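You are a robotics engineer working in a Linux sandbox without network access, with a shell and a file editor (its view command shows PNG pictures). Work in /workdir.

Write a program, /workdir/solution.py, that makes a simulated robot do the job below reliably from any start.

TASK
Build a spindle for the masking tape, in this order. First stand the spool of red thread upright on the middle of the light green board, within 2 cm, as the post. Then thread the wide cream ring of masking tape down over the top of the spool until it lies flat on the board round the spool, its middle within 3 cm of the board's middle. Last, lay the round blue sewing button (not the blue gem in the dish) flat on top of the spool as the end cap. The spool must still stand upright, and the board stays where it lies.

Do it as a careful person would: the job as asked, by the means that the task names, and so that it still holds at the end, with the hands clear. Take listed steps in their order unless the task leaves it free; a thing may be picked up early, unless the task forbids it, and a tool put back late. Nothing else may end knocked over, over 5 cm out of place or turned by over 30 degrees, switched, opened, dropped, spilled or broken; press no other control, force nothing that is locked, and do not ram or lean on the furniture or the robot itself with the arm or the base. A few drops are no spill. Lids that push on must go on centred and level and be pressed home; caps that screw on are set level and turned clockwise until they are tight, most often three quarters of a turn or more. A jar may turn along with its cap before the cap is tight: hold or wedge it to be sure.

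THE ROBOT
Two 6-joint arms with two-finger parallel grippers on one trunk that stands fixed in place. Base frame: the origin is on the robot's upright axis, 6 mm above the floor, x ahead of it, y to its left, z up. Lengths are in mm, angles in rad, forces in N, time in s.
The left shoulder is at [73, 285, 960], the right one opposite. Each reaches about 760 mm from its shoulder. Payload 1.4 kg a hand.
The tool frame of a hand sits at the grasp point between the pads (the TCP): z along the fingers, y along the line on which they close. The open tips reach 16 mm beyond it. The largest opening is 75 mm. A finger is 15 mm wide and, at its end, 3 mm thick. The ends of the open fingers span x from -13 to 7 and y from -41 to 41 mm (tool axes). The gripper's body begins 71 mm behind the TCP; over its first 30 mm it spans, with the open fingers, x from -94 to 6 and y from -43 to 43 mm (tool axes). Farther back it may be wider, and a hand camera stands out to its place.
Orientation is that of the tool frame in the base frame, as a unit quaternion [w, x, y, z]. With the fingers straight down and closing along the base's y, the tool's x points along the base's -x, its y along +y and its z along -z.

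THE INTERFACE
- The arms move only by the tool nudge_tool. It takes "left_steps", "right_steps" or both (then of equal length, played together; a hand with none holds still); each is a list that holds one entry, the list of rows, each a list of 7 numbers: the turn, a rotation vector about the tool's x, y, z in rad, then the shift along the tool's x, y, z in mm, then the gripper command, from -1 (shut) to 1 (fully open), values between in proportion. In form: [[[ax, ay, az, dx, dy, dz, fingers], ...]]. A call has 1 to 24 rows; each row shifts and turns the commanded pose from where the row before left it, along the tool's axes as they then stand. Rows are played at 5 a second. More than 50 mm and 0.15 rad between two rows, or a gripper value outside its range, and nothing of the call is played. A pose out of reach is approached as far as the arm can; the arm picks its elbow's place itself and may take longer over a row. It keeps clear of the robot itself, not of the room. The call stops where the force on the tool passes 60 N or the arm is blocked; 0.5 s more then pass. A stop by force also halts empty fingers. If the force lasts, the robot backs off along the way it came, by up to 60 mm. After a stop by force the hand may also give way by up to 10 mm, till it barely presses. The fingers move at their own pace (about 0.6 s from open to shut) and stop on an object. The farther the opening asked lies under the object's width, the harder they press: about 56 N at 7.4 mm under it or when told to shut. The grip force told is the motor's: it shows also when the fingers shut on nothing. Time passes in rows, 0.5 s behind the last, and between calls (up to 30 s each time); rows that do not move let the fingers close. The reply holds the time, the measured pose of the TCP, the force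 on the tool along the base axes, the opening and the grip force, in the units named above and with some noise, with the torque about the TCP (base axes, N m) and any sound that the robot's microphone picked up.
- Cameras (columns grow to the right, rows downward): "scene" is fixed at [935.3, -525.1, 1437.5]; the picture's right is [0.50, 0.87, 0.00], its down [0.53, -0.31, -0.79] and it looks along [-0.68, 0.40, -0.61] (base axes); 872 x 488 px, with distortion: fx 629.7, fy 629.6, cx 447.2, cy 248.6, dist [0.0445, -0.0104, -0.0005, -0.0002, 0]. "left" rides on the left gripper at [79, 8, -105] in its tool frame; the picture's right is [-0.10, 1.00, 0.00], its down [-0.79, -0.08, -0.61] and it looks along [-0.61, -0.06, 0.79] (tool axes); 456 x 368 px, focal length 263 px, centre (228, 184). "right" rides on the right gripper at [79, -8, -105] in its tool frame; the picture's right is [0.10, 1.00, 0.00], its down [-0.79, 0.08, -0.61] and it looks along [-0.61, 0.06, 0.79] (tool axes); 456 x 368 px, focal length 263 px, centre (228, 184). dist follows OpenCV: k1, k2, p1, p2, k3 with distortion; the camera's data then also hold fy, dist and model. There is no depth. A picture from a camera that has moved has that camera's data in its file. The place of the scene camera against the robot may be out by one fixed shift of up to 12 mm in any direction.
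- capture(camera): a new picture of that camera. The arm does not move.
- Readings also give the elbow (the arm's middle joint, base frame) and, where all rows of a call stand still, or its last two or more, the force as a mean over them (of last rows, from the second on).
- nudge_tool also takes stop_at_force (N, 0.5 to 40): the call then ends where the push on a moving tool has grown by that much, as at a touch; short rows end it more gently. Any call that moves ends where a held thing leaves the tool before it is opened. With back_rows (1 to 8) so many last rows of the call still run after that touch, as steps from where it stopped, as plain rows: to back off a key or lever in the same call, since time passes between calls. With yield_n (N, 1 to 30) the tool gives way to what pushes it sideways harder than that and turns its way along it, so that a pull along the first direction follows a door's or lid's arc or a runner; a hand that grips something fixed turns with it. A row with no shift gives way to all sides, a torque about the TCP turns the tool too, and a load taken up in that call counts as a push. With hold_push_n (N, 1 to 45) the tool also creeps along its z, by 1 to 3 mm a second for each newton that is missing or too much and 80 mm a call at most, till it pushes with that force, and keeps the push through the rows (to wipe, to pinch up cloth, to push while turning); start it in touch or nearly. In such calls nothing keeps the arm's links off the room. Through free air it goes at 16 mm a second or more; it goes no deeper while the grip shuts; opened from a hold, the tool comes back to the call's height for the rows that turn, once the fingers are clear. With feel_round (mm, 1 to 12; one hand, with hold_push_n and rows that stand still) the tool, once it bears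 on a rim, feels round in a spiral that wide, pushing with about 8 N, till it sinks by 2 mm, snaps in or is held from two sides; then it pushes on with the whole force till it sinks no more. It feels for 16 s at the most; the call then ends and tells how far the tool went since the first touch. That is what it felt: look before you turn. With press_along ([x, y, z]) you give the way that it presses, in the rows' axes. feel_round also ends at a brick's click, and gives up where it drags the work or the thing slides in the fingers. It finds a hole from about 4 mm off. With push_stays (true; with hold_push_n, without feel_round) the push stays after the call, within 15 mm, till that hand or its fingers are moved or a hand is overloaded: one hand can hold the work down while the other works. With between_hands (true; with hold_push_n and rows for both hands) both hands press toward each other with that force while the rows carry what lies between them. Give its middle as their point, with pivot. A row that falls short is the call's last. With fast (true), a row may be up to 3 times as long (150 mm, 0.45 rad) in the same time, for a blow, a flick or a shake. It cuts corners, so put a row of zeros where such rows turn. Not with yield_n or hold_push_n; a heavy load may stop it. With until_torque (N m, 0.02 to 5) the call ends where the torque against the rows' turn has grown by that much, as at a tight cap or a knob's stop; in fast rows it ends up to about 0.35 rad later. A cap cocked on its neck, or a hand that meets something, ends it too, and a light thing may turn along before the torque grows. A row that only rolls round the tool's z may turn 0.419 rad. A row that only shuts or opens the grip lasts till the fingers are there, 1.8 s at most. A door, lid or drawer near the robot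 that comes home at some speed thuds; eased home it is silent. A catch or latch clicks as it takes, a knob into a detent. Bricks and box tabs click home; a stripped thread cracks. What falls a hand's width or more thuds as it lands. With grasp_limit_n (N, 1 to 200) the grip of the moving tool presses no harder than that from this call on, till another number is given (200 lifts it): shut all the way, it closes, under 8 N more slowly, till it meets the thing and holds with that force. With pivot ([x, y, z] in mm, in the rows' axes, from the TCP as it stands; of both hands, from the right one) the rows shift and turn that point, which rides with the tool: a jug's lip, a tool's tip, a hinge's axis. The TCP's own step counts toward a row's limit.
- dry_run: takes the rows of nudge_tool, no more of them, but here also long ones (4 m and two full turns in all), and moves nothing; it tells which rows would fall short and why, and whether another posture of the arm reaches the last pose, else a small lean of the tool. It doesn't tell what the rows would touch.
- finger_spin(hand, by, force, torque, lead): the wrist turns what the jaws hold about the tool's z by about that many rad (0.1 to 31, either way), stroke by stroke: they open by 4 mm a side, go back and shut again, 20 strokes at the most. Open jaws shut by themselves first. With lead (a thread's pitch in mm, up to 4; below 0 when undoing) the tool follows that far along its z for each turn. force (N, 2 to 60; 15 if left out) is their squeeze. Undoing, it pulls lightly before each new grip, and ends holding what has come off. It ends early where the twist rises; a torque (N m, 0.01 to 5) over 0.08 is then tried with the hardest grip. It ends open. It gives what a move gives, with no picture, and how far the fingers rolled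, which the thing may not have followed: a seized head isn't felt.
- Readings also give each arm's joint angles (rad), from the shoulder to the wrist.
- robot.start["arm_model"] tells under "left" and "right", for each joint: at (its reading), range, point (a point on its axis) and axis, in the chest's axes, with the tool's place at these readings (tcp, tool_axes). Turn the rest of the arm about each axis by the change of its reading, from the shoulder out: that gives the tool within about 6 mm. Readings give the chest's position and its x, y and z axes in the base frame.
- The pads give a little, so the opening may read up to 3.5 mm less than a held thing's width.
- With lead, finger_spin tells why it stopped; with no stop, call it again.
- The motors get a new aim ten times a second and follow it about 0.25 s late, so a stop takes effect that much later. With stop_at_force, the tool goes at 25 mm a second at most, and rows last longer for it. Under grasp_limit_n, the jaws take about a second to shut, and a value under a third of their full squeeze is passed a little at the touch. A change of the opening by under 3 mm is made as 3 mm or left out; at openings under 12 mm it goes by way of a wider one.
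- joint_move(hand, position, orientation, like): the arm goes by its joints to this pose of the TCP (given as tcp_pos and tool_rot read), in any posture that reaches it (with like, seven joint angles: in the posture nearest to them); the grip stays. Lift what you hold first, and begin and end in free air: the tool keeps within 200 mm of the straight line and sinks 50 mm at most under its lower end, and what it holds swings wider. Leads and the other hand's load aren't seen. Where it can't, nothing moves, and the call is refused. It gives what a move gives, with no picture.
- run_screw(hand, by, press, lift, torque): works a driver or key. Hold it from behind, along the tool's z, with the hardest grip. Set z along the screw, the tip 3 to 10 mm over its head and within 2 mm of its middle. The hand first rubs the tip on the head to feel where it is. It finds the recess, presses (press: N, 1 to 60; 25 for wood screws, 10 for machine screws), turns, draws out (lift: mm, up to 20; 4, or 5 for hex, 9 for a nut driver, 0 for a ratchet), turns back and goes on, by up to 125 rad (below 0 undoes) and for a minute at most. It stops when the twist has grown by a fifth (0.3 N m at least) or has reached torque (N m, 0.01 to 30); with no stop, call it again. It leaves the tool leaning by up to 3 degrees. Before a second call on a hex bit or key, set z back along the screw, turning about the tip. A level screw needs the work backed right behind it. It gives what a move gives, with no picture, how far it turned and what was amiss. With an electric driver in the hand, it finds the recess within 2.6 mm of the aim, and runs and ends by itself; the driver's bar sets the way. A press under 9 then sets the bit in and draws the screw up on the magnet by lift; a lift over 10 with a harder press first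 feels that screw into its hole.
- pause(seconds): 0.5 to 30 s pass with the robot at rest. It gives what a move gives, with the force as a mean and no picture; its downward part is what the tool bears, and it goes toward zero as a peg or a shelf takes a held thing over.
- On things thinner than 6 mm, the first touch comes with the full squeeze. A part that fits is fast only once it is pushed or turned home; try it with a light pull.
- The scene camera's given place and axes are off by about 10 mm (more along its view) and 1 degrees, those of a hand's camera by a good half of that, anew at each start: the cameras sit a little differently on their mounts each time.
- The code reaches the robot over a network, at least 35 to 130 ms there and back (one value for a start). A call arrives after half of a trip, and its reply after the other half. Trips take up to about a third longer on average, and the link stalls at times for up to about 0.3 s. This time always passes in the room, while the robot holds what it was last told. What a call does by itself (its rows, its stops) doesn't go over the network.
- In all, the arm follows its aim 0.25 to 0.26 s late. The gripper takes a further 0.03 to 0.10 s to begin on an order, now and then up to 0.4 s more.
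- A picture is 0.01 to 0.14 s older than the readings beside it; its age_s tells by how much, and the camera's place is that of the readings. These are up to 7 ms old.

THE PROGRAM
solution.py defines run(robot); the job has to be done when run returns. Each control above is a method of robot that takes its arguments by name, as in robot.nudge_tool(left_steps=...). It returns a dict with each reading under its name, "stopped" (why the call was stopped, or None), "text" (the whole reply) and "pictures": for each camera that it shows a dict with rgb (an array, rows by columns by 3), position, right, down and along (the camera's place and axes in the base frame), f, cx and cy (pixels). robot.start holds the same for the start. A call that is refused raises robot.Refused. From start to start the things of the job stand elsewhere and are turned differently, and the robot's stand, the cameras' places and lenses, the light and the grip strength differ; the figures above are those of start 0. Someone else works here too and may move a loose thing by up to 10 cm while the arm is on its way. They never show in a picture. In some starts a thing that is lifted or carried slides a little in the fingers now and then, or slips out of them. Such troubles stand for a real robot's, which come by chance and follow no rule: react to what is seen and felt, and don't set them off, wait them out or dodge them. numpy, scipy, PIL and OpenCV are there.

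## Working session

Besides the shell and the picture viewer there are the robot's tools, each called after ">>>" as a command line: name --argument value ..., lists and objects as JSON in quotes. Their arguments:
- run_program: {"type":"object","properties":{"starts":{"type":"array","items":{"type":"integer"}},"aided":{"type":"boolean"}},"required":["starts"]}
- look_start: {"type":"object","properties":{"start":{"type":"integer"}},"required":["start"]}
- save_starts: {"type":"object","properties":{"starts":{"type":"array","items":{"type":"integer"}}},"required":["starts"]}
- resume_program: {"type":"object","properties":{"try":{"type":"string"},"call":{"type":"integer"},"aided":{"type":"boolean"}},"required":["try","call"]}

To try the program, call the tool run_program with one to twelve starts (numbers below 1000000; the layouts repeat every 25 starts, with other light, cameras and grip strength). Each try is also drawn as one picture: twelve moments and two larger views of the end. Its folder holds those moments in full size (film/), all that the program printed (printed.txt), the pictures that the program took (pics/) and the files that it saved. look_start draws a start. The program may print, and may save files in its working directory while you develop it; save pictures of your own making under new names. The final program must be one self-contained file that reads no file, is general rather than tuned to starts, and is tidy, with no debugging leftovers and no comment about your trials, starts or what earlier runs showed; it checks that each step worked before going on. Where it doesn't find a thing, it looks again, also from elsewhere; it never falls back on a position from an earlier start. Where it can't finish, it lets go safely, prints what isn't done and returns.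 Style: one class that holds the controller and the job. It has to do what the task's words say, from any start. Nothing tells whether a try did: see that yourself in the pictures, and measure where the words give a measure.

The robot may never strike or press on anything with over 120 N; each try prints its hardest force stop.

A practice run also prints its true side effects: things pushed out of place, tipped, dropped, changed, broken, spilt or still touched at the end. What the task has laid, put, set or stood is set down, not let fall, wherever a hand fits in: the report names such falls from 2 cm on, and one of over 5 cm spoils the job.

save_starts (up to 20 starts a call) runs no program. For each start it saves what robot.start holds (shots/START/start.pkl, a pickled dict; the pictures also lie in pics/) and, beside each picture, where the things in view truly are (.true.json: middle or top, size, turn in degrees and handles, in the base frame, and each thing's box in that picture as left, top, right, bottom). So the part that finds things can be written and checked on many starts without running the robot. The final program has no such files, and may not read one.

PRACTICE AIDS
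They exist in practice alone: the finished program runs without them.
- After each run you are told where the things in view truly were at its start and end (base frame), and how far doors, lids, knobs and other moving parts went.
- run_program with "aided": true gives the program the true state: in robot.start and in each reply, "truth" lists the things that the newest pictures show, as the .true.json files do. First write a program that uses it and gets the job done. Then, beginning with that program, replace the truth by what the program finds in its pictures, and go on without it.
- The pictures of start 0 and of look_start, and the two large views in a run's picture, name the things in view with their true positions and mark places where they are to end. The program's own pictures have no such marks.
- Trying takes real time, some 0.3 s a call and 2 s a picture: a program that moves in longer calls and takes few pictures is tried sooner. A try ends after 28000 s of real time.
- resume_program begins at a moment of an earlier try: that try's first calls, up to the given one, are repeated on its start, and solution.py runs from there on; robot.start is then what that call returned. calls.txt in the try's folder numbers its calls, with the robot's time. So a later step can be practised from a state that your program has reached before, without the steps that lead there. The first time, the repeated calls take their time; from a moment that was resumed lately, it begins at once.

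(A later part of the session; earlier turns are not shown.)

```bash
cd /workdir/dev && cat build.sh sub.py && wc -l part_*.py debug.py && cat part_head.py
```

```text
#!/bin/bash
cd /workdir/dev
cat part_head.py part_vision.py part_find.py part_motion.py part_job.py > ../solution.py
[ "$1" = final ] || cat debug.py $1 >> ../solution.py
python -c "import ast;ast.parse(open('../solution.py').read())"
def sub(p,*pairs):
    p='/workdir/dev/part_%s.py'%p; s=open(p).read()
    for a,b in zip(pairs[::2],pairs[1::2]):
        assert s.count(a)==1,(s.count(a),a)
        s=s.replace(a,b)
    open(p,'w').write(s)
   56 part_find.py
  191 part_head.py
  361 part_job.py
  169 part_motion.py
  208 part_vision.py
   76 debug.py
 1061 total
"""Builds a spindle on the green board: thread spool, masking tape ring, button.

Lengths are in mm and angles in rad. The pose of a thing is that of the middle of its underside.
"""
from itertools import islice
from types import SimpleNamespace

import cv2
import numpy as np
from scipy import ndimage
from scipy.optimize import least_squares

UP = np.array([0.0, 0.0, 1.0])
LEVEL = np.eye(3)

# The robot.
JOINTS = [0, 1, 3, 4, 5, 6]                 # the readings that belong to real joints
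ELBOW, STRAIGHT_ELBOW = 2, 0.24
EASY_POSTURE = np.array([0.0, 0.7, 1.2, 0.8, 1.57, 0.0])
FRICTION = np.array([5, 14, 8, 7, 6, 6]) / 1000        # how far each joint trails its aim
ERROR_SPREAD = np.repeat([0.15, 0.03, 25.0, 6.0, 0.008], [6, 3, 3, 3, 3])   # see actual and lens_pose
FINGERS_DOWN = np.diag([-1.0, 1.0, -1.0])
FULL_OPENING = 75.0
TIP = np.array([6.0, 0.0, 16.0])            # the fingertips' corner on the camera's side, tool frame
CAMERA, CAMERA_RADIUS = np.array([85.0, 0.0, -113.0]), 15.0
PITCHES = np.radians(np.arange(0, 55, 2))   # outward leans of the fingers, which add reach
TWISTS = np.radians([0, 20, -20, 40, -40])
FARTHEST = 750.0                            # from an arm's own axis
BEST_VIEW = np.array([-0.38, 0.0, 0.92])    # from the camera, past the fingertips, tool axes
CALIBRATION_VIEWS = [(380, 0, 0.1), (310, 0.5, 0), (350, -0.45, 0.25), (300, 0, 0.4), (250, 0, 0)]  # see view_from
WORKSPACE = np.meshgrid(np.arange(200, 850, 2.5), np.arange(-700, 700, 2.5))

# The things.
HEIGHT = {"board": 4.0, "spool": 43.0, "tape": 25.0, "button": 3.4}
RADIUS = {"spool": 14.0, "tape": 55.6, "button": 10.55}
BOARD_HALF = np.array([150.0, 85.0])
THREAD_RADIUS, THREAD_START, FLANGE = 12.5, 6.5, 3.3
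HOLE_RADIUS = 38.0
LEVEL_SPREAD = {"spool": 0.7, "tape": 2.5, "button": 0.5}   # how far a sighting may leave its expected level
EDGE_BLEED = 0.5                            # by how many pixels a colour may spread beyond its thing's edge

# How each is gripped: the width between the pads, the opening before, the squeeze in N.
WIDTH = {"spool": 2 * THREAD_RADIUS, "tape": RADIUS["tape"] - HOLE_RADIUS, "button": 2 * RADIUS["button"]}
OPENING = {"spool": 62.0, "tape": 44.0, "button": 40.0}
LETTING_GO = {"spool": 55.0, "tape": 30.0, "button": 40.0}
SQUEEZE = {"spool": 22.0, "tape": 35.0, "button": 18.0}
AIM = {"spool": (4, 5, 4), "tape": (4, 5, 3), "button": (2, 5, 0.8)}    # allowed miss: ahead, across, in height
LEAN = {"spool": 0.17, "tape": 0.01, "button": 0.15}        # how far it may lean in the hand without being righted
PLAY = {"spool": np.array([4, 1, 4, 0.03, 0.15, 0.03]),     # how it may shift and turn in the fingers, tool axes
        "tape": np.array([6, 2, 6, 0.1, 0.15, 0.1]),
        "button": np.array([2, 1, 1.5, 0.05, 0.2, 0.05])}

# The job.
ALLOWED = {"spool": 14.0, "tape": 16.0, "button": 9.0}     # how far from its goal a thing counts as placed
CARRY = 30.0                                # height of a carried thing over the table
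OVER_SPOOL = HEIGHT["spool"] + 14
ATTEMPTS = 24


def turn(vector):
    """The rotation matrix of a rotation vector."""
    return cv2.Rodrigues(np.asarray(vector, float))[0]


def turn_vector(matrix):
    """The rotation vector of a rotation matrix."""
    skew = (matrix - matrix.T)[[2, 0, 1], [1, 2, 0]] / 2
    sine = np.linalg.norm(skew)
    return skew * np.arctan2(sine, (np.trace(matrix) - 1) / 2) / max(sine, 1e-12)


def turn_onto(a, b):
    """The smallest rotation that takes the unit vector a to the unit vector b."""
    axis = np.cross(a, b)
    sine = np.linalg.norm(axis)
    return turn(axis * np.arctan2(sine, a @ b) / max(sine, 1e-12))


def circles(radius, *heights):
    """Points on level circles round the z axis."""
    angle = np.linspace(0, 2 * np.pi, 72, endpoint=False)
    return np.vstack([np.c_[radius * np.cos(angle), radius * np.sin(angle), np.full(72, h)] for h in heights])


def ramp(value, low, high):
    """0 at low, 1 at high, straight in between."""
    return np.clip((value - low) / (high - low), 0, 1)


def apart(a, b):
    """The level distance between two points."""
    return float(np.hypot(a[0] - b[0], a[1] - b[1]))


class Spindle:
    """The controller of both arms and the job that they do."""

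    def __init__(self, robot):
        self.robot = robot
        self.reading = robot.start
        self.arms = [self.make_arm(name) for name in ("right", "left")]
        self.white = {}                     # camera -> colour of the grey table
        self.table = None                   # height of the table top
        self.things = {}                    # kind -> latest sighting
        self.refuted = {kind: [] for kind in RADIUS}    # places where a closer look found no such thing

    # ------------------------------------------------------------------ arm model

    def make_arm(self, name):
        start = self.robot.start
        model, picture = start["arm_model"][name], start["pictures"][name]
        origin, chest = np.array(start["chest position"]), np.array(start["chest axes"])
        axes = np.array(model["axis"])[JOINTS] @ chest
        limits = np.array(model["range"])[JOINTS].T
        arm = SimpleNamespace(
            name=name, zero=np.array(model["at"])[JOINTS], axes=axes / np.linalg.norm(axes, axis=1)[:, None],
            points=origin + np.array(model["point"])[JOINTS] @ chest,
            tcp=origin + np.array(model["tcp"]) @ chest, frame=self.square(np.array(model["tool_axes"]) @ chest),
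            low=limits[0] + 0.04, high=limits[1] - 0.04,
            errors=np.zeros(len(ERROR_SPREAD)), calibrated=False, lags=np.outer([1, -1], FRICTION),
            fingers=1.0, held=None)
        arm.low[ELBOW] = STRAIGHT_ELBOW + 0.15
        arm.command = self.joints(arm)
        arm.lens = arm.frame.T @ (np.array(picture["position"]) - start[name + "_tcp_pos"])
        arm.sight = arm.frame.T @ self.square([picture[k] for k in ("right", "down", "along")])
        return arm

    @staticmethod
    def square(axes):
        """The rotation matrix nearest to the one with these columns."""
        u, _, v = np.linalg.svd(np.array(axes, float).T)
        return u @ v

    def joints(self, arm):
        return np.array(self.reading[arm.name + "_joint angles"], float)[JOINTS]

    @staticmethod
    def forward(arm, q):
        """Tool position, tool axes and Jacobian of the nominal arm."""
        rot, shift, axes, points = np.eye(3), np.zeros(3), [], []
        for axis, point, angle in zip(arm.axes, arm.points, q - arm.zero):
            axes.append(rot @ axis)
            points.append(rot @ point + shift)
            rot = rot @ turn(axis * angle)
            shift = points[-1] - rot @ point
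        tcp = rot @ arm.tcp + shift
        return tcp, rot @ arm.frame, np.c_[np.cross(axes, tcp - np.array(points)), axes].T

    def actual(self, arm, q, errors=None):
        """As forward, for the real arm: with its joint offsets, its sag and the shift of its base."""
        errors = arm.errors if errors is None else errors
        sag = self.forward(arm, q)[2][2] / 500 * np.r_[0, errors[6:9], 0, 0]
        tcp, rot, jacobian = self.forward(arm, q + errors[:6] - sag)
        return tcp + errors[9:12], rot, jacobian

    def tool(self, arm):
        return self.actual(arm, self.joints(arm))[:2]

    def lens_pose(self, arm, q, errors):
        """The real place and axes of the hand's camera, which is shifted and turned on its mount."""
        tcp, rot, _ = self.actual(arm, q, errors)
        return tcp + rot @ (arm.lens + errors[12:15]), rot @ turn(errors[15:18]) @ arm.sight

    def inverse(self, arm, position, rot, q, margin=0.0):
        """The joint readings near q that bring the real tool closest to a pose, and the miss that is left."""
        low, high = arm.low + margin * np.array([1, 1, 4, 1, 1, 1]), arm.high - margin
        weight = np.repeat([1.0, 30.0], 3)
        q = np.clip(q, low, high)
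        for _ in range(40):
            tcp, axes, jacobian = self.actual(arm, q)
            miss, jacobian = weight * np.r_[position - tcp, turn_vector(rot @ axes.T)], weight[:, None] * jacobian
            pull = jacobian.T @ miss
            jacobian[:, (q <= low) & (pull < 0) | (q >= high) & (pull > 0)] = 0
            step = np.linalg.solve(jacobian.T @ jacobian + (miss @ miss / 4 + 1) * np.eye(6), jacobian.T @ miss)
            q = np.clip(q + step, low, high)
            if abs(step).max() < 1e-4:
                break
        return q, np.linalg.norm(miss)

    def reaches(self, arm, position, rot):
        start = EASY_POSTURE + np.eye(6)[0] * self.bearing(arm, position)
        return self.inverse(arm, position, rot, start, margin=0.04)[1] < 0.25

    @staticmethod
    def bearing(arm, position):
        return np.arctan2(position[1] - arm.points[0][1], position[0] - arm.points[0][0])

    def attitude(self, arm, position, pitch, twist=0.0):
        """Tool axes with level jaws and the fingers leaning by pitch towards position, or twist beside it."""
        return turn(UP * (self.bearing(arm, position) + twist)) @ turn([0, -pitch, 0]) @ FINGERS_DOWN
```

```bash
cd /workdir/dev && cat part_vision.py part_find.py
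```

```text
    # ------------------------------------------------------------------ pictures

    def look(self, arm=None, picture=None):
        """A view from an arm's camera, or from the scene camera."""
        camera = arm.name if arm else "scene"
        picture = picture or self.robot.capture(camera=camera)["pictures"][camera]
        rgb = np.asarray(picture["rgb"], np.float32)
        focal, centre = picture["f"], np.array([picture["cx"], picture["cy"]]) - 0.5
        if "dist" in picture:
            given, wanted = (np.array([[focal, 0, centre[0]], [0, fy, centre[1]], [0, 0, 1]])
                             for fy in (picture["fy"], focal))
            rgb = cv2.undistort(rgb, given, np.array(picture["dist"], float), None, wanted)
        view = SimpleNamespace(arm=arm, focal=focal, centre=centre, rgb=cv2.GaussianBlur(rgb, (0, 0), 0.6))
        if arm:
            view.joints = self.joints(arm)
            view.eye, view.rot = self.lens_pose(arm, view.joints, arm.errors)
        else:
            view.eye = np.array(picture["position"], float)
            view.rot = self.square([picture[k] for k in ("right", "down", "along")])
        smooth = cv2.GaussianBlur(rgb, (0, 0), 0.9) + 4
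        view.grey = self.commonest_grey(smooth)
        white = self.white.get(camera, view.grey)
        view.like = self.colour_classes(smooth * (white.mean() / white))
        return view

    @staticmethod
    def tints(rgb):
        """How warm and how green colours are, whatever their brightness."""
        red, green, blue = np.moveaxis(np.log(rgb), -1, 0)
        return red - blue, green - (red + blue) / 2

    def commonest_grey(self, rgb):
        pixels = rgb[::3, ::3].reshape(-1, 3)
        warm, green = self.tints(pixels)
        weight = pixels.mean(1) ** 2 * (pixels.max(1) < 254)
        count, edges, _ = np.histogram2d(warm, green, 60, [[-0.3, 0.3]] * 2, weights=weight)
        i, j = np.unravel_index(ndimage.gaussian_filter(count, 1.2).argmax(), count.shape)
        weight *= (abs(warm - edges[i] - 0.005) < 0.035) & (abs(green - edges[j] - 0.005) < 0.025)
        return (weight @ pixels + 1) / (weight.sum() + 1)

    def colour_classes(self, rgb):
        """For each kind of thing, and for the black robot, how well each pixel's colour suits it (0 to 1)."""
        red, green, blue = np.moveaxis(rgb, -1, 0)
        warm, greenness = self.tints(rgb)
        top = rgb.max(2)
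        light = top / np.percentile(top[::4, ::4], 88)
        colourful = top - rgb.min(2)
        return {
            "board": ramp(greenness, 0.12, 0.24) * ramp(abs(warm), 0.55, 0.35) * ramp(light, 0.25, 0.4),
            "spool": ramp(np.log(red / np.maximum(green, blue)), 0.4, 0.7) * ramp(red - green, 15, 35),
            "button": ramp(-warm, 0.12, 0.3) * ramp(np.log(blue / green), 0.08, 0.2) * ramp(blue - red, 14, 34),
            "tape": (ramp(warm, 0.06, 0.13) * ramp(warm, 0.52, 0.36) * ramp(abs(greenness - 0.05), 0.16, 0.1)
                     * ramp(light, 0.25, 0.38)),
            "robot": ramp(light, 0.36, 0.24) * ramp(colourful, 30, 18)}

    @staticmethod
    def project(view, points):
        local = (points - view.eye) @ view.rot
        return view.focal * local[..., :2] / np.maximum(local[..., 2:], 1.0) + view.centre

    @staticmethod
    def cast(view, pixels, height):
        """Where the rays through pixels meet a level plane."""
        flat = (np.asarray(pixels, float) - view.centre) / view.focal
        rays = np.concatenate([flat, np.ones_like(flat[..., :1])], -1) @ view.rot.T
        return view.eye + rays * (height - view.eye[2]) / np.minimum(rays[..., 2:], -1e-3)

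    @staticmethod
    def sample(image, pixels):
        pixels = pixels.astype(np.float32)
        return cv2.remap(image, pixels[..., 0], pixels[..., 1], cv2.INTER_LINEAR, borderMode=cv2.BORDER_REPLICATE)

    @staticmethod
    def in_frame(view, pixels, margin=4):
        return np.all((pixels > margin) & (pixels < np.array(view.rgb.shape[1::-1]) - 1 - margin), -1)

    # ------------------------------------------------------------------ outlines

    @staticmethod
    def shape(kind, eye):
        """Points whose hull is a thing's coloured part, and points whose hull is cut out of it.

        All in the thing's frame, as seen from eye.
        """
        height = HEIGHT[kind]
        if kind == "board":
            return np.c_[BOARD_HALF * [[1, 1], [-1, 1], [-1, -1], [1, -1]], np.full(4, height)], None
        if kind == "button":
            return np.r_[circles(RADIUS[kind], 1.0, height - 1.0), circles(RADIUS[kind] - 0.8, 0, height)], None
        if kind == "tape":
            return circles(RADIUS[kind], 0, height), circles(HOLE_RADIUS, height)
        thread = circles(THREAD_RADIUS, THREAD_START, height - THREAD_START)
        if THREAD_START < eye[2] < height - THREAD_START:
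            return thread, None
        near_end = np.r_[circles(RADIUS[kind], 0, FLANGE), circles(THREAD_RADIUS, THREAD_START)]
        return thread, near_end if eye[2] < height / 2 else near_end * [1, 1, -1] + height * UP

    def rim(self, view, points, position, rot):
        """Evenly spread points along the hull of points in the picture, their normals, and the hull."""
        pixels = self.project(view, position + points @ rot.T)
        order = cv2.convexHull(pixels.astype(np.float32), returnPoints=False).ravel()
        ring = np.r_[order, order[0]]
        edges = np.diff(pixels[ring], axis=0)
        lengths = np.linalg.norm(edges, axis=1) + 1e-9
        ends = np.cumsum(lengths)
        count = int(np.clip(ends[-1] / 1.5, 24, 240))
        spots = (np.arange(count) + 0.5) * ends[-1] / count
        k = np.searchsorted(ends, spots)
        share = ((ends[k] - spots) / lengths[k])[:, None]
        normals = np.c_[edges[k, 1], -edges[k, 0]] / lengths[k, None]
        return share * points[ring[k]] + (1 - share) * points[ring[k + 1]], normals, pixels[order].astype(np.float32)

    def outline(self, view, kind, position, rot):
        """Points on the outline of a thing's coloured part (its own frame) and their outward pixel normals."""
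        solid, cut = self.shape(kind, rot.T @ (view.eye - position))
        points, normals, hull = self.rim(view, solid, position, rot)
        if cut is None:
            return points, normals
        cut_points, cut_normals, cut_hull = self.rim(view, cut, position, rot)

        def depth_in(polygon, some):
            return np.array([cv2.pointPolygonTest(polygon, (float(u), float(v)), True)
                             for u, v in self.project(view, position + some @ rot.T)])

        outer, inner = depth_in(cut_hull, points) < -1, depth_in(hull, cut_points) > 1
        return np.r_[points[outer], cut_points[inner]], np.r_[normals[outer], -cut_normals[inner]]

    def edges(self, view, kind, pixels, normals, span):
        """Along each normal: the distance to the edge of the thing's colour, and whether there is one."""
        def profile(image, start, steps):
            return self.sample(image, pixels[:, None] + (start[:, None] + steps)[..., None] * normals[:, None])

        steps = np.arange(-span - 3, span + 3.1, 0.5)
        like = profile(view.like[kind], np.zeros(len(pixels)), steps)
        drop = ndimage.correlate1d(like, np.r_[np.ones(5), np.zeros(3), -np.ones(5)] / 5, mode="nearest")[:, 6:-6]
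        best = np.argmax(drop * (1 - 0.35 * abs(steps[6:-6]) / span), 1)
        distance, found = steps[6:-6][best], drop[np.arange(len(best)), best] > 0.35
        for _ in range(2):
            colours = profile(view.rgb, distance, np.arange(-2.5, 2.6, 0.5))
            contrast = colours[:, :2].mean(1) - colours[:, -2:].mean(1)
            inside = np.einsum("nkc,nc->nk", colours - colours[:, -2:].mean(1)[:, None], contrast)
            inside = np.clip(inside / (np.sum(contrast ** 2, 1)[:, None] + 1), 0, 1)
            distance = distance + 0.5 * inside.sum(1) - 2.75
        found &= profile(view.like["robot"], distance, np.array([3.0, 4.5, 6.0])).min(1) < 0.5
        return distance, found & self.in_frame(view, pixels + distance[:, None] * normals)

    def fit(self, view, kind, position, rot, spread, span=8, axes=LEVEL):
        """Fits a thing's outline to a view.

        spread says how far the thing may be shifted along axes and turned about them from the given pose.
        The result's score is the share of its unhidden outline that lies on edges of the right colour.
        """
        prior = np.diag(1 / np.maximum(np.r_[spread, EDGE_BLEED], 1e-6) ** 2)
        change, information = np.zeros(7), prior

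        def pose():
            return position + axes @ change[:3], turn(axes @ change[3:6]) @ rot

        for reach in (span, span, span / 2, span / 4, 2, 2, 2):
            reach = max(2, round(reach))
            points, normals = self.outline(view, kind, *pose())
            if len(points) < 8:
                return None
            pixels = self.project(view, pose()[0] + points @ pose()[1].T)
            distance, found = self.edges(view, kind, pixels, normals, reach)
            if found.sum() < 8:
                return None
            targets = (pixels + distance[:, None] * normals)[found]
            for _ in range(3):
                levers = points[found] @ pose()[1].T
                local = (pose()[0] + levers - view.eye) @ view.rot
                miss = np.sum((targets - self.project(view, pose()[0] + levers)) * normals[found], 1) - change[6]
                slope = np.c_[normals[found], -np.sum(normals[found] * local[:, :2], 1) / local[:, 2]]
                slope = (slope * view.focal / local[:, 2:]) @ view.rot.T
                jacobian = np.c_[slope @ axes, np.cross(levers, slope) @ axes, np.ones(len(miss))]
                weight = 200 / max(len(miss), 40) / (1 + (4 * miss / reach) ** 2)
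                information = prior + jacobian.T @ (weight[:, None] * jacobian)
                change = change + np.linalg.solve(information, jacobian.T @ (weight * miss) - prior @ change)
        hidden = self.sample(view.like["robot"], pixels[:, None] + np.c_[[-3.0, 3.0]] * normals[:, None]).max(1) > 0.5
        hits = found & (abs(distance - np.clip(change[6], -EDGE_BLEED, EDGE_BLEED)) < 1.1)
        shown = hits | (self.in_frame(view, pixels) & ~hidden)
        return SimpleNamespace(position=pose()[0], rot=pose()[1], covariance=np.linalg.inv(information)[:6, :6], bleed=change[6],
                               score=hits.sum() / max(shown.sum(), 1), share=hits.mean())

    def fingertips(self, view):
        """The pixels of the two open fingertips and their places in the tool frame, or None."""
        arm = view.arm
        width = self.width(arm)
        tips = TIP + np.outer([-1, 1], [0, width / 2 + 1.5, 0])
        tcp, rot = self.tool(arm)
        grey = view.rgb.max(2)
        pixels = []
        for tip in tips:
            guess, behind = self.project(view, tcp + np.array([tip, tip + [-4, 0, -12]]) @ rot.T)
            ahead = (guess - behind) / np.linalg.norm(guess - behind)
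            across, along = np.meshgrid(np.arange(-36, 36, 0.25), np.arange(-45, 36, 0.25))
            grid = guess + along[..., None] * ahead + across[..., None] * [-ahead[1], ahead[0]]
            patch = self.sample(grey, grid)
            finger, ground = np.percentile(patch[:20], 10), np.median(patch[-120:])
            labels = ndimage.label(patch < (finger + ground) / 2)[0]
            body = labels == np.bincount(labels[0], weights=labels[0] > 0).argmax()
            end = along[body].max()
            cap = body & (along > end - 2.5)
            if ground < 2 * finger or end > 33 or np.ptp(across[cap]) > 12:
                return None
            pixels.append(grid[cap].mean(0) + (end - along[cap].mean()) * ahead)
        return np.array(pixels), tips

    # ------------------------------------------------------------------ finding things

    def find_board(self, view):
        """The board in a view that shows most of it; its known size tells how far off it is."""
        labels, count = ndimage.label(ndimage.binary_opening(view.like["board"] > 0.5))
        sizes = ndimage.sum(labels > 0, labels, range(1, count + 1))
        for label in np.argsort(-sizes)[:3]:
            if sizes[label] < 400:
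                break
            patch = self.cast(view, np.argwhere(labels == label + 1)[:, ::-1], view.eye[2] - 500)
            middle, sides, angle = cv2.minAreaRect(patch[:, :2].astype(np.float32))
            scale = min(2 * BOARD_HALF / sorted(np.add(sides, 1), reverse=True))
            position = view.eye + scale * (np.r_[middle, patch[0, 2]] - view.eye) - HEIGHT["board"] * UP
            rot = turn(UP * np.radians(angle if sides[0] > sides[1] else angle + 90))
            board = self.fit(view, "board", position, rot, np.array([50, 50, 50, 0.03, 0.03, 0.2]), span=16)
            if board and board.score > 0.6 and board.share > 0.4:
                return board
        return None

    def guesses(self, view, kind, height):
        """The likeliest places on a level for a round thing, by the patches of its colour."""
        ring = kind == "tape"
        x, y = WORKSPACE
        pixels = self.project(view, np.dstack([x, y, np.full_like(x, height + HEIGHT[kind] / (1 if ring else 2))]))
        plan = self.sample(view.like[kind], pixels) * self.in_frame(view, pixels, 0)
        radius = (x[0, 1] - x[0, 0]) * np.hypot(*np.mgrid[-36:37, -36:37])
        inside = (radius < RADIUS[kind]) & (radius >= ring * HOLE_RADIUS)
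        around = (abs(radius - RADIUS[kind] - 25) < 8) | (radius < ring * (HOLE_RADIUS - 4))
        match = cv2.filter2D(plan, -1, inside / inside.sum() - around / around.sum())
        match = cv2.GaussianBlur(match, (0, 0), 1.5)
        peaks = (match == ndimage.maximum_filter(match, 15)) & (match > 0.03)
        return [np.array([x[peaks][i], y[peaks][i], height]) for i in np.argsort(-match[peaks])[:5]]

    def solve_errors(self, arm, sightings, tips, board):
        """The arm's errors that best explain where its camera saw the board and the fingertips, and the misfit."""
        floor = np.diag(np.repeat([0.5, 0.002], 3) ** 2)
        weights = [np.linalg.cholesky(np.linalg.inv(seen.covariance + floor)).T
                   for _, seen in sightings]

        def misses(scaled):
            errors, rows = scaled * ERROR_SPREAD, [scaled]
            for (view, seen), weight in zip(sightings, weights):
                eye, rot = self.lens_pose(arm, view.joints, errors)
                change = rot @ view.rot.T
                rows.append(weight @ np.r_[eye + change @ (seen.position - view.eye) - board.position,
                                           turn_vector(change @ seen.rot @ board.rot.T)])
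            mount = SimpleNamespace(eye=arm.lens + errors[12:15], rot=turn(errors[15:18]) @ arm.sight,
                                    focal=view.focal, centre=view.centre)
            if tips:
                pixels, points = (np.median(each, 0) for each in zip(*tips))
                rows.append((self.project(mount, points) - pixels).ravel() / 0.25)
            return np.concatenate(rows)

        result = least_squares(misses, arm.errors / ERROR_SPREAD, method="lm")
        return result.x * ERROR_SPREAD, 2 * result.cost / len(sightings)
```

```bash
cd /workdir/dev && cat part_motion.py debug.py
```

```text
    # ------------------------------------------------------------------ motion

    def width(self, arm):
        return self.reading[arm.name + "_grip_width"]

    def send(self, arm, rows, **options):
        """Plays rows of steps. Raises InterruptedError if the arm is stopped or loses what it holds."""
        for first in range(0, len(rows), 24):
            steps = [[[*map(float, row), float(arm.fingers)] for row in rows[first:first + 24]]]
            self.reading = self.robot.nudge_tool(**{arm.name + "_steps": steps}, **options)
            cut_short = self.reading["stopped"] or "out of reach" in self.reading["text"]
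            if cut_short:
                arm.command = self.joints(arm)
            if arm.held and self.width(arm) < WIDTH[arm.held.kind] - 7:
                kind, arm.held = arm.held.kind, None
                raise InterruptedError(f"the {kind} slipped out of the fingers")
            if cut_short:
                raise InterruptedError(f"the {arm.name} arm was stopped: {self.reading['stopped'] or 'out of reach'}")

    def command(self, arm, aims):
        """Takes the arm's command through these joint angles."""
        position, rot, _ = self.forward(arm, arm.command)
        rows = []
        for q in aims:
            arm.command = np.clip(q, arm.low - 0.03, arm.high + 0.02)
            aim, axes, _ = self.forward(arm, arm.command)
            shift, spin = aim - position, turn_vector(rot.T @ axes)
            count = int(max(np.linalg.norm(shift) / 48, np.linalg.norm(spin) / 0.14)) + 1
            rows += [np.r_[spin, shift @ rot @ turn(spin * k / count)] / count for k in range(count)]
            position, rot = aim, axes
        self.send(arm, rows + [np.zeros(6)])

    def nudge(self, arm, shift, spin=(0, 0, 0)):
        """Changes the command by a small shift and turn along the base axes."""
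        jacobian = self.actual(arm, self.joints(arm))[2]
        self.command(arm, [arm.command + np.clip(np.linalg.solve(jacobian, np.r_[shift, spin]), -0.08, 0.08)])

    def follow(self, arm, poses):
        """Takes the real tool through poses. Each joint is aimed ahead by the lag it has shown so far."""
        path = [self.joints(arm)]
        for position, rot in poses:
            path.append(self.inverse(arm, position, rot, path[-1])[0])
        lag, aims = arm.command - path[0], []
        for q, step in zip(path[1:], np.diff(path, axis=0)):
            lag = lag + np.clip(np.where(step > 0, *arm.lags) - lag, -abs(step), abs(step))
            aims.append(q + lag)
        self.command(arm, aims)
        if len(poses) >= 5:
            run, lag = path[-1] - path[-5], np.clip(arm.command - self.joints(arm), -0.03, 0.03)
            arm.lags += 0.4 * (lag - arm.lags) * [run > 0.02, run < -0.02]

    def way_to(self, arm, position, rot, pace):
        """Poses from the tool's to the given one, round the arm's own axis, at most pace apart."""
        start, start_rot = self.tool(arm)
        base, first, last = arm.points[0], self.bearing(arm, start), self.bearing(arm, position)
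        back = turn(UP * (first - last))
        shift, spin = base + back @ (position - base) - start, turn_vector(start_rot.T @ back @ rot)
        length = np.linalg.norm(shift) + abs(last - first) * apart(start, base) + 200 * np.linalg.norm(spin)
        poses = []
        for share in np.linspace(0, 1, int(length / pace) + 2)[1:]:
            swing = turn(UP * share * (last - first))
            poses.append((base + swing @ (start + share * shift - base), swing @ start_rot @ turn(share * spin)))
        return poses

    def settle(self, arm, position, rot, tolerance):
        """Corrects the command until the tool rests within tolerance of the pose.

        Raises InterruptedError if the tool stays far off, before the soft arm presses hard.
        """
        pushed = np.zeros(3)
            tcp, axes = self.tool(arm)
            miss = np.linalg.norm(position - tcp)
            if miss < tolerance * (1 + tried / 15):
                return
            if np.linalg.norm(pushed) > 30:
                break
            shift = (position - tcp) * np.clip(0.7 * miss, 1.3, 4) / miss
            self.nudge(arm, shift, 0.3 * turn_vector(rot @ axes.T))
            pushed += shift
        if np.linalg.norm(position - self.tool(arm)[0]) > tolerance + 5:
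            raise InterruptedError(f"something holds the {arm.name} hand back")

    def move(self, arm, position, rot, tolerance=None, pace=8.0):
        """A short, slow, direct move."""
        self.follow(arm, self.way_to(arm, position, rot, pace))
        if tolerance:
            self.settle(arm, position, rot, tolerance)

    def headroom(self, arm, position, rot, opening, margin=12.0, ignore=None):
        """How far the fingers, the camera and what is held stay above the known things on the table."""
        fingers = [[x, side * (opening / 2 + thickness), z] for side in (-1, 1)
                   for x, thickness, z in ((6, 2, 16), (-4, 2, 16), (7, 8, -10), (7, 14, -35))]
        points = np.r_[position + np.array(fingers) @ rot.T, [position + rot @ CAMERA - CAMERA_RADIUS * UP]]
        if arm.held:
            rim = arm.held.position + circles(RADIUS[arm.held.kind], 0) @ arm.held.rot.T
            points = np.r_[points, position + rim @ rot.T]
        room = np.inf
        for kind in RADIUS.keys() & self.things.keys() - {ignore}:
            thing = self.things[kind]
            over = np.hypot(*(points - thing.position)[:, :2].T) < RADIUS[kind] + margin
            room = min([room, *(points[over, 2] - thing.position[2] - HEIGHT[kind])])
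        return room

    def travel(self, arm, position, rot, clearance=30.0, pace=30.0):
        """A longer move, which rises over the known things on its way."""
        poses = self.way_to(arm, position, rot, pace / 3)
        rises = np.array([max(0.0, clearance - self.headroom(arm, *pose, self.width(arm))) for pose in poses])
        steps = np.arange(len(poses))
        rises = np.max(rises - abs(steps[:, None] - steps) * pace / 4, 1) * ramp(steps[-1] - steps, 0, 3)
        start, start_rot = self.tool(arm)
        lift = [(start + rise * UP, start_rot) for rise in np.arange(rises[0], 3, -pace / 2)[::-1]]
        self.follow(arm, lift + [(p + rise * UP, r) for (p, r), rise in zip(poses, rises)][::-3][::-1])

    def lower(self, arm, height):
        """Takes the tool down until it is held up, near this height; the soft arm then presses with a few newtons.

        Friction alone can stall it for a while, so a stall well above that height has to last longer to count.
        """
        position, rot = self.tool(arm)
        self.move(arm, np.r_[position[:2], min(height, position[2]) - 1], rot, pace=4)
        heights = [self.tool(arm)[0][2]]
        while heights[-1] > height - 12 and len(heights) < 14:
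            self.nudge(arm, -3 * UP)
            heights.append(self.tool(arm)[0][2])
            patience = 2 if heights[-1] < height + 1.5 else 5
            if len(heights) > patience and heights[-1 - patience] - heights[-1] < 1.2:
                return
        raise InterruptedError("nothing was there to touch")

    def set_opening(self, arm, opening):
        arm.fingers = 2 * opening / FULL_OPENING - 1
        self.send(arm, np.zeros((2, 6)))

    def grip(self, arm, force):
        arm.fingers = -1.0
        self.send(arm, np.zeros((7, 6)), grasp_limit_n=force)
        return self.width(arm)

    def rise(self, arm, height):
        """Draws the tool up and back to this height over the table, if it is lower."""
        position, rot = self.tool(arm)
        lack = self.table + height - position[2]
        if lack > 5:
            self.move(arm, position + lack * (UP - rot[:, 2] * [1, 1, 0] / 2), rot, pace=15)

    def park(self, arm, outward=0.0):
        """Draws the arm back, out of the other's way and clear of the things."""
        bearing = outward * np.sign(arm.points[0][1])
        position = arm.points[0] + arm.errors[9:12] + turn(UP * bearing) @ [240.0, 0.0, 55.0]
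        if np.linalg.norm(self.tool(arm)[0] - position) > 30:
            self.rise(arm, 110)
            self.travel(arm, position, self.attitude(arm, position, 0.05), pace=40)

    def view_from(self, arm, target, distance, twist=0.0, lean=0.0):
        """Brings the hand's camera to a distance from target, as steeply as it can plus lean, and looks."""
        def pose(pitch):
            rot = self.attitude(arm, target, min(pitch, PITCHES[-1]), twist)
            position = target - rot @ (arm.lens + distance * BEST_VIEW)
            return np.r_[position[:2], max(position[2], self.table + 90)], rot

        for other in self.arms:
            if other is not arm:
                self.park(other)
        self.rise(arm, 90)
        steepest = next((pitch for pitch in PITCHES if self.reaches(arm, *pose(pitch))), PITCHES[-1])
        self.travel(arm, *pose(steepest + lean), pace=40)
        return self.look(arm)



# ======== development wrapper
import pickle as _pk, functools as _ft, time as _time
_LOG=open('trace.txt','w'); _D=[0]; _N=[0]; _TR=[None]; _VIEWS=[]
_NAME={'spool':'thread spool','board':'small green backdrop board','tape':'masking tape','button':'button'}
def _fmt(v):
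    if isinstance(v,SimpleNamespace):
        if hasattr(v,'axes'): return v.name
        if hasattr(v,'focal'): return 'view%s'%getattr(v,'n','')
        return '<%s tilt %.1f%s>'%(_fmt(v.position),np.degrees(np.arccos(min(1,v.rot[2,2]))),' s%.2f/%.2f'%(v.score,v.share) if hasattr(v,'score') else '')
    if isinstance(v,np.ndarray):
        if v.shape==(3,3): return 'R(p%.1f)'%np.degrees(np.arccos(min(1,abs(v[2,2]))))
        return '['+' '.join('%.1f'%x if abs(v).max()>3 else '%.3f'%x for x in v.ravel()[:18])+']'
    if isinstance(v,(tuple,list)): return '('+', '.join(_fmt(x) for x in v[:6])+')'
    if isinstance(v,float): return '%.2f'%v
    if isinstance(v,dict): return '{}'
    return str(v)
def _say(*a): print('  '*_D[0]+' '.join(map(str,a)),file=_LOG,flush=True)
class _Robot:
    def __init__(s,r): s.r=r; s.start=r.start; s.Refused=r.Refused; _TR[0]=r.start.get('truth')
    def __getattr__(s,n):
        def f(**k):
            _N[0]+=1; r=getattr(s.r,n)(**k)
            if r.get('truth') is not None: _TR[0]=r['truth']
            if r.get('stopped') or 'reach' in r['text'] or 'sound' in r['text']:
                _say('!!',_N[0],r.get('stopped'),[l for l in r['text'].split('\n') if not l.startswith(('left_','right_','chest','t:','truth'))])
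            return r
        return f
def _wrap(name):
    f=getattr(Spindle,name)
    @_ft.wraps(f)
    def g(self,*a,**k):
        big=name in _BIG; n0=_N[0]
        head='%s(%s)'%(name,', '.join([_fmt(x) for x in a]+['%s=%s'%(x,_fmt(y)) for x,y in k.items()]))
        if big: _say('#%d t%.0f'%(n0,self.reading['t']),head)
        _D[0]+=1
        try: r=f(self,*a,**k)
        except Exception as e:
            if not hasattr(e,'said'): e.said=1; _say('XX #%d'%_N[0],name,repr(e))
            raise
        finally: _D[0]-=1
        x=''
        if name in('move','settle','travel','go_through'):
            x='calls %d err %s'%(_N[0]-n0,_fmt(self.tool(a[0])[0]-a[1])) if name!='go_through' else ''
        if name=='lower': x='calls %d at %s F %s'%(_N[0]-n0,_fmt(self.tool(a[0])[0]),self.reading[a[0].name+'_force'])
        if name=='look':
            r.n=_N[0]; head='look'
            if _TR[0]:
                b=[t for t in self.robot.start['truth'] if t['name']==_NAME['board']][0]
                off=(self.things['board'].position if 'board' in self.things else 0)-(np.array(b['centre'])-[0,0,2]) if not hasattr(self,'_off') else self._off
                if 'board' in self.things: self._off=off
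                x=' '.join('%s%s t%s'%(k,_fmt(np.array(t['centre'])+off-UP*HEIGHT[k]/2),t['tilt']) for k in RADIUS for t in _TR[0] if t['name']==_NAME[k])
            _VIEWS.append(dict(n=r.n,arm=r.arm and r.arm.name,eye=r.eye,rot=r.rot,table=self.table,things=dict(self.things),white=dict(self.white),tool=r.arm and self.tool(r.arm),held=r.arm and r.arm.held and SimpleNamespace(**vars(r.arm.held))))
        if name=='check_held' and a[0].held:
            p,R=self.tool(a[0]); h=a[0].held; x='tool %s world %s w %.1f'%(_fmt(h.position),_fmt(SimpleNamespace(position=p+R@h.position,rot=R@h.rot)),self.reading[a[0].name+'_grip_width'])
        if name=='solve_errors': head=name; r_='%s misfit %.1f n %d tips %d'%(np.round(np.r_[np.degrees(r[0][:9]),r[0][9:15]],1).tolist(),r[1],len(a[1]),len(a[2]))
        else: r_=_fmt(r)
        if name=='fit':
            _VIEWS[-1].setdefault('fits',[]).append((a[1],r))
            if a[1] in RADIUS and a[4][3]==0 and (not r or r.score>.6 or r.score<.35): return r
            head='fit '+a[1]
        if big and r is None or name=='settle' and _D[0]>3 or name=='let_go': return r
        _say('=' if big else '#%d'%_N[0],name if big else head,'->',r_,x)
        return r
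    setattr(Spindle,name,g)
_BIG=('transfer','pick','place','calibrate','inspect','search','locate','stand_spool','thread_tape','lay_button','put_aside','free_hands','stand_up')
for _n in _BIG+('plan','look','fit','sight','move','settle','travel','lower','grip','check_held','solve_errors','let_go','board_stays'):
    if hasattr(Spindle,_n): _wrap(_n)
def run(robot):
    t0=_time.time()
    try:
        if 'HACK' in globals(): HACK(_Robot(robot))
        else: Spindle(_Robot(robot)).run()
    finally:
        _pk.dump(_VIEWS,open('views.pkl','wb')); print('calls',_N[0],'real %.0f'%(_time.time()-t0))
```

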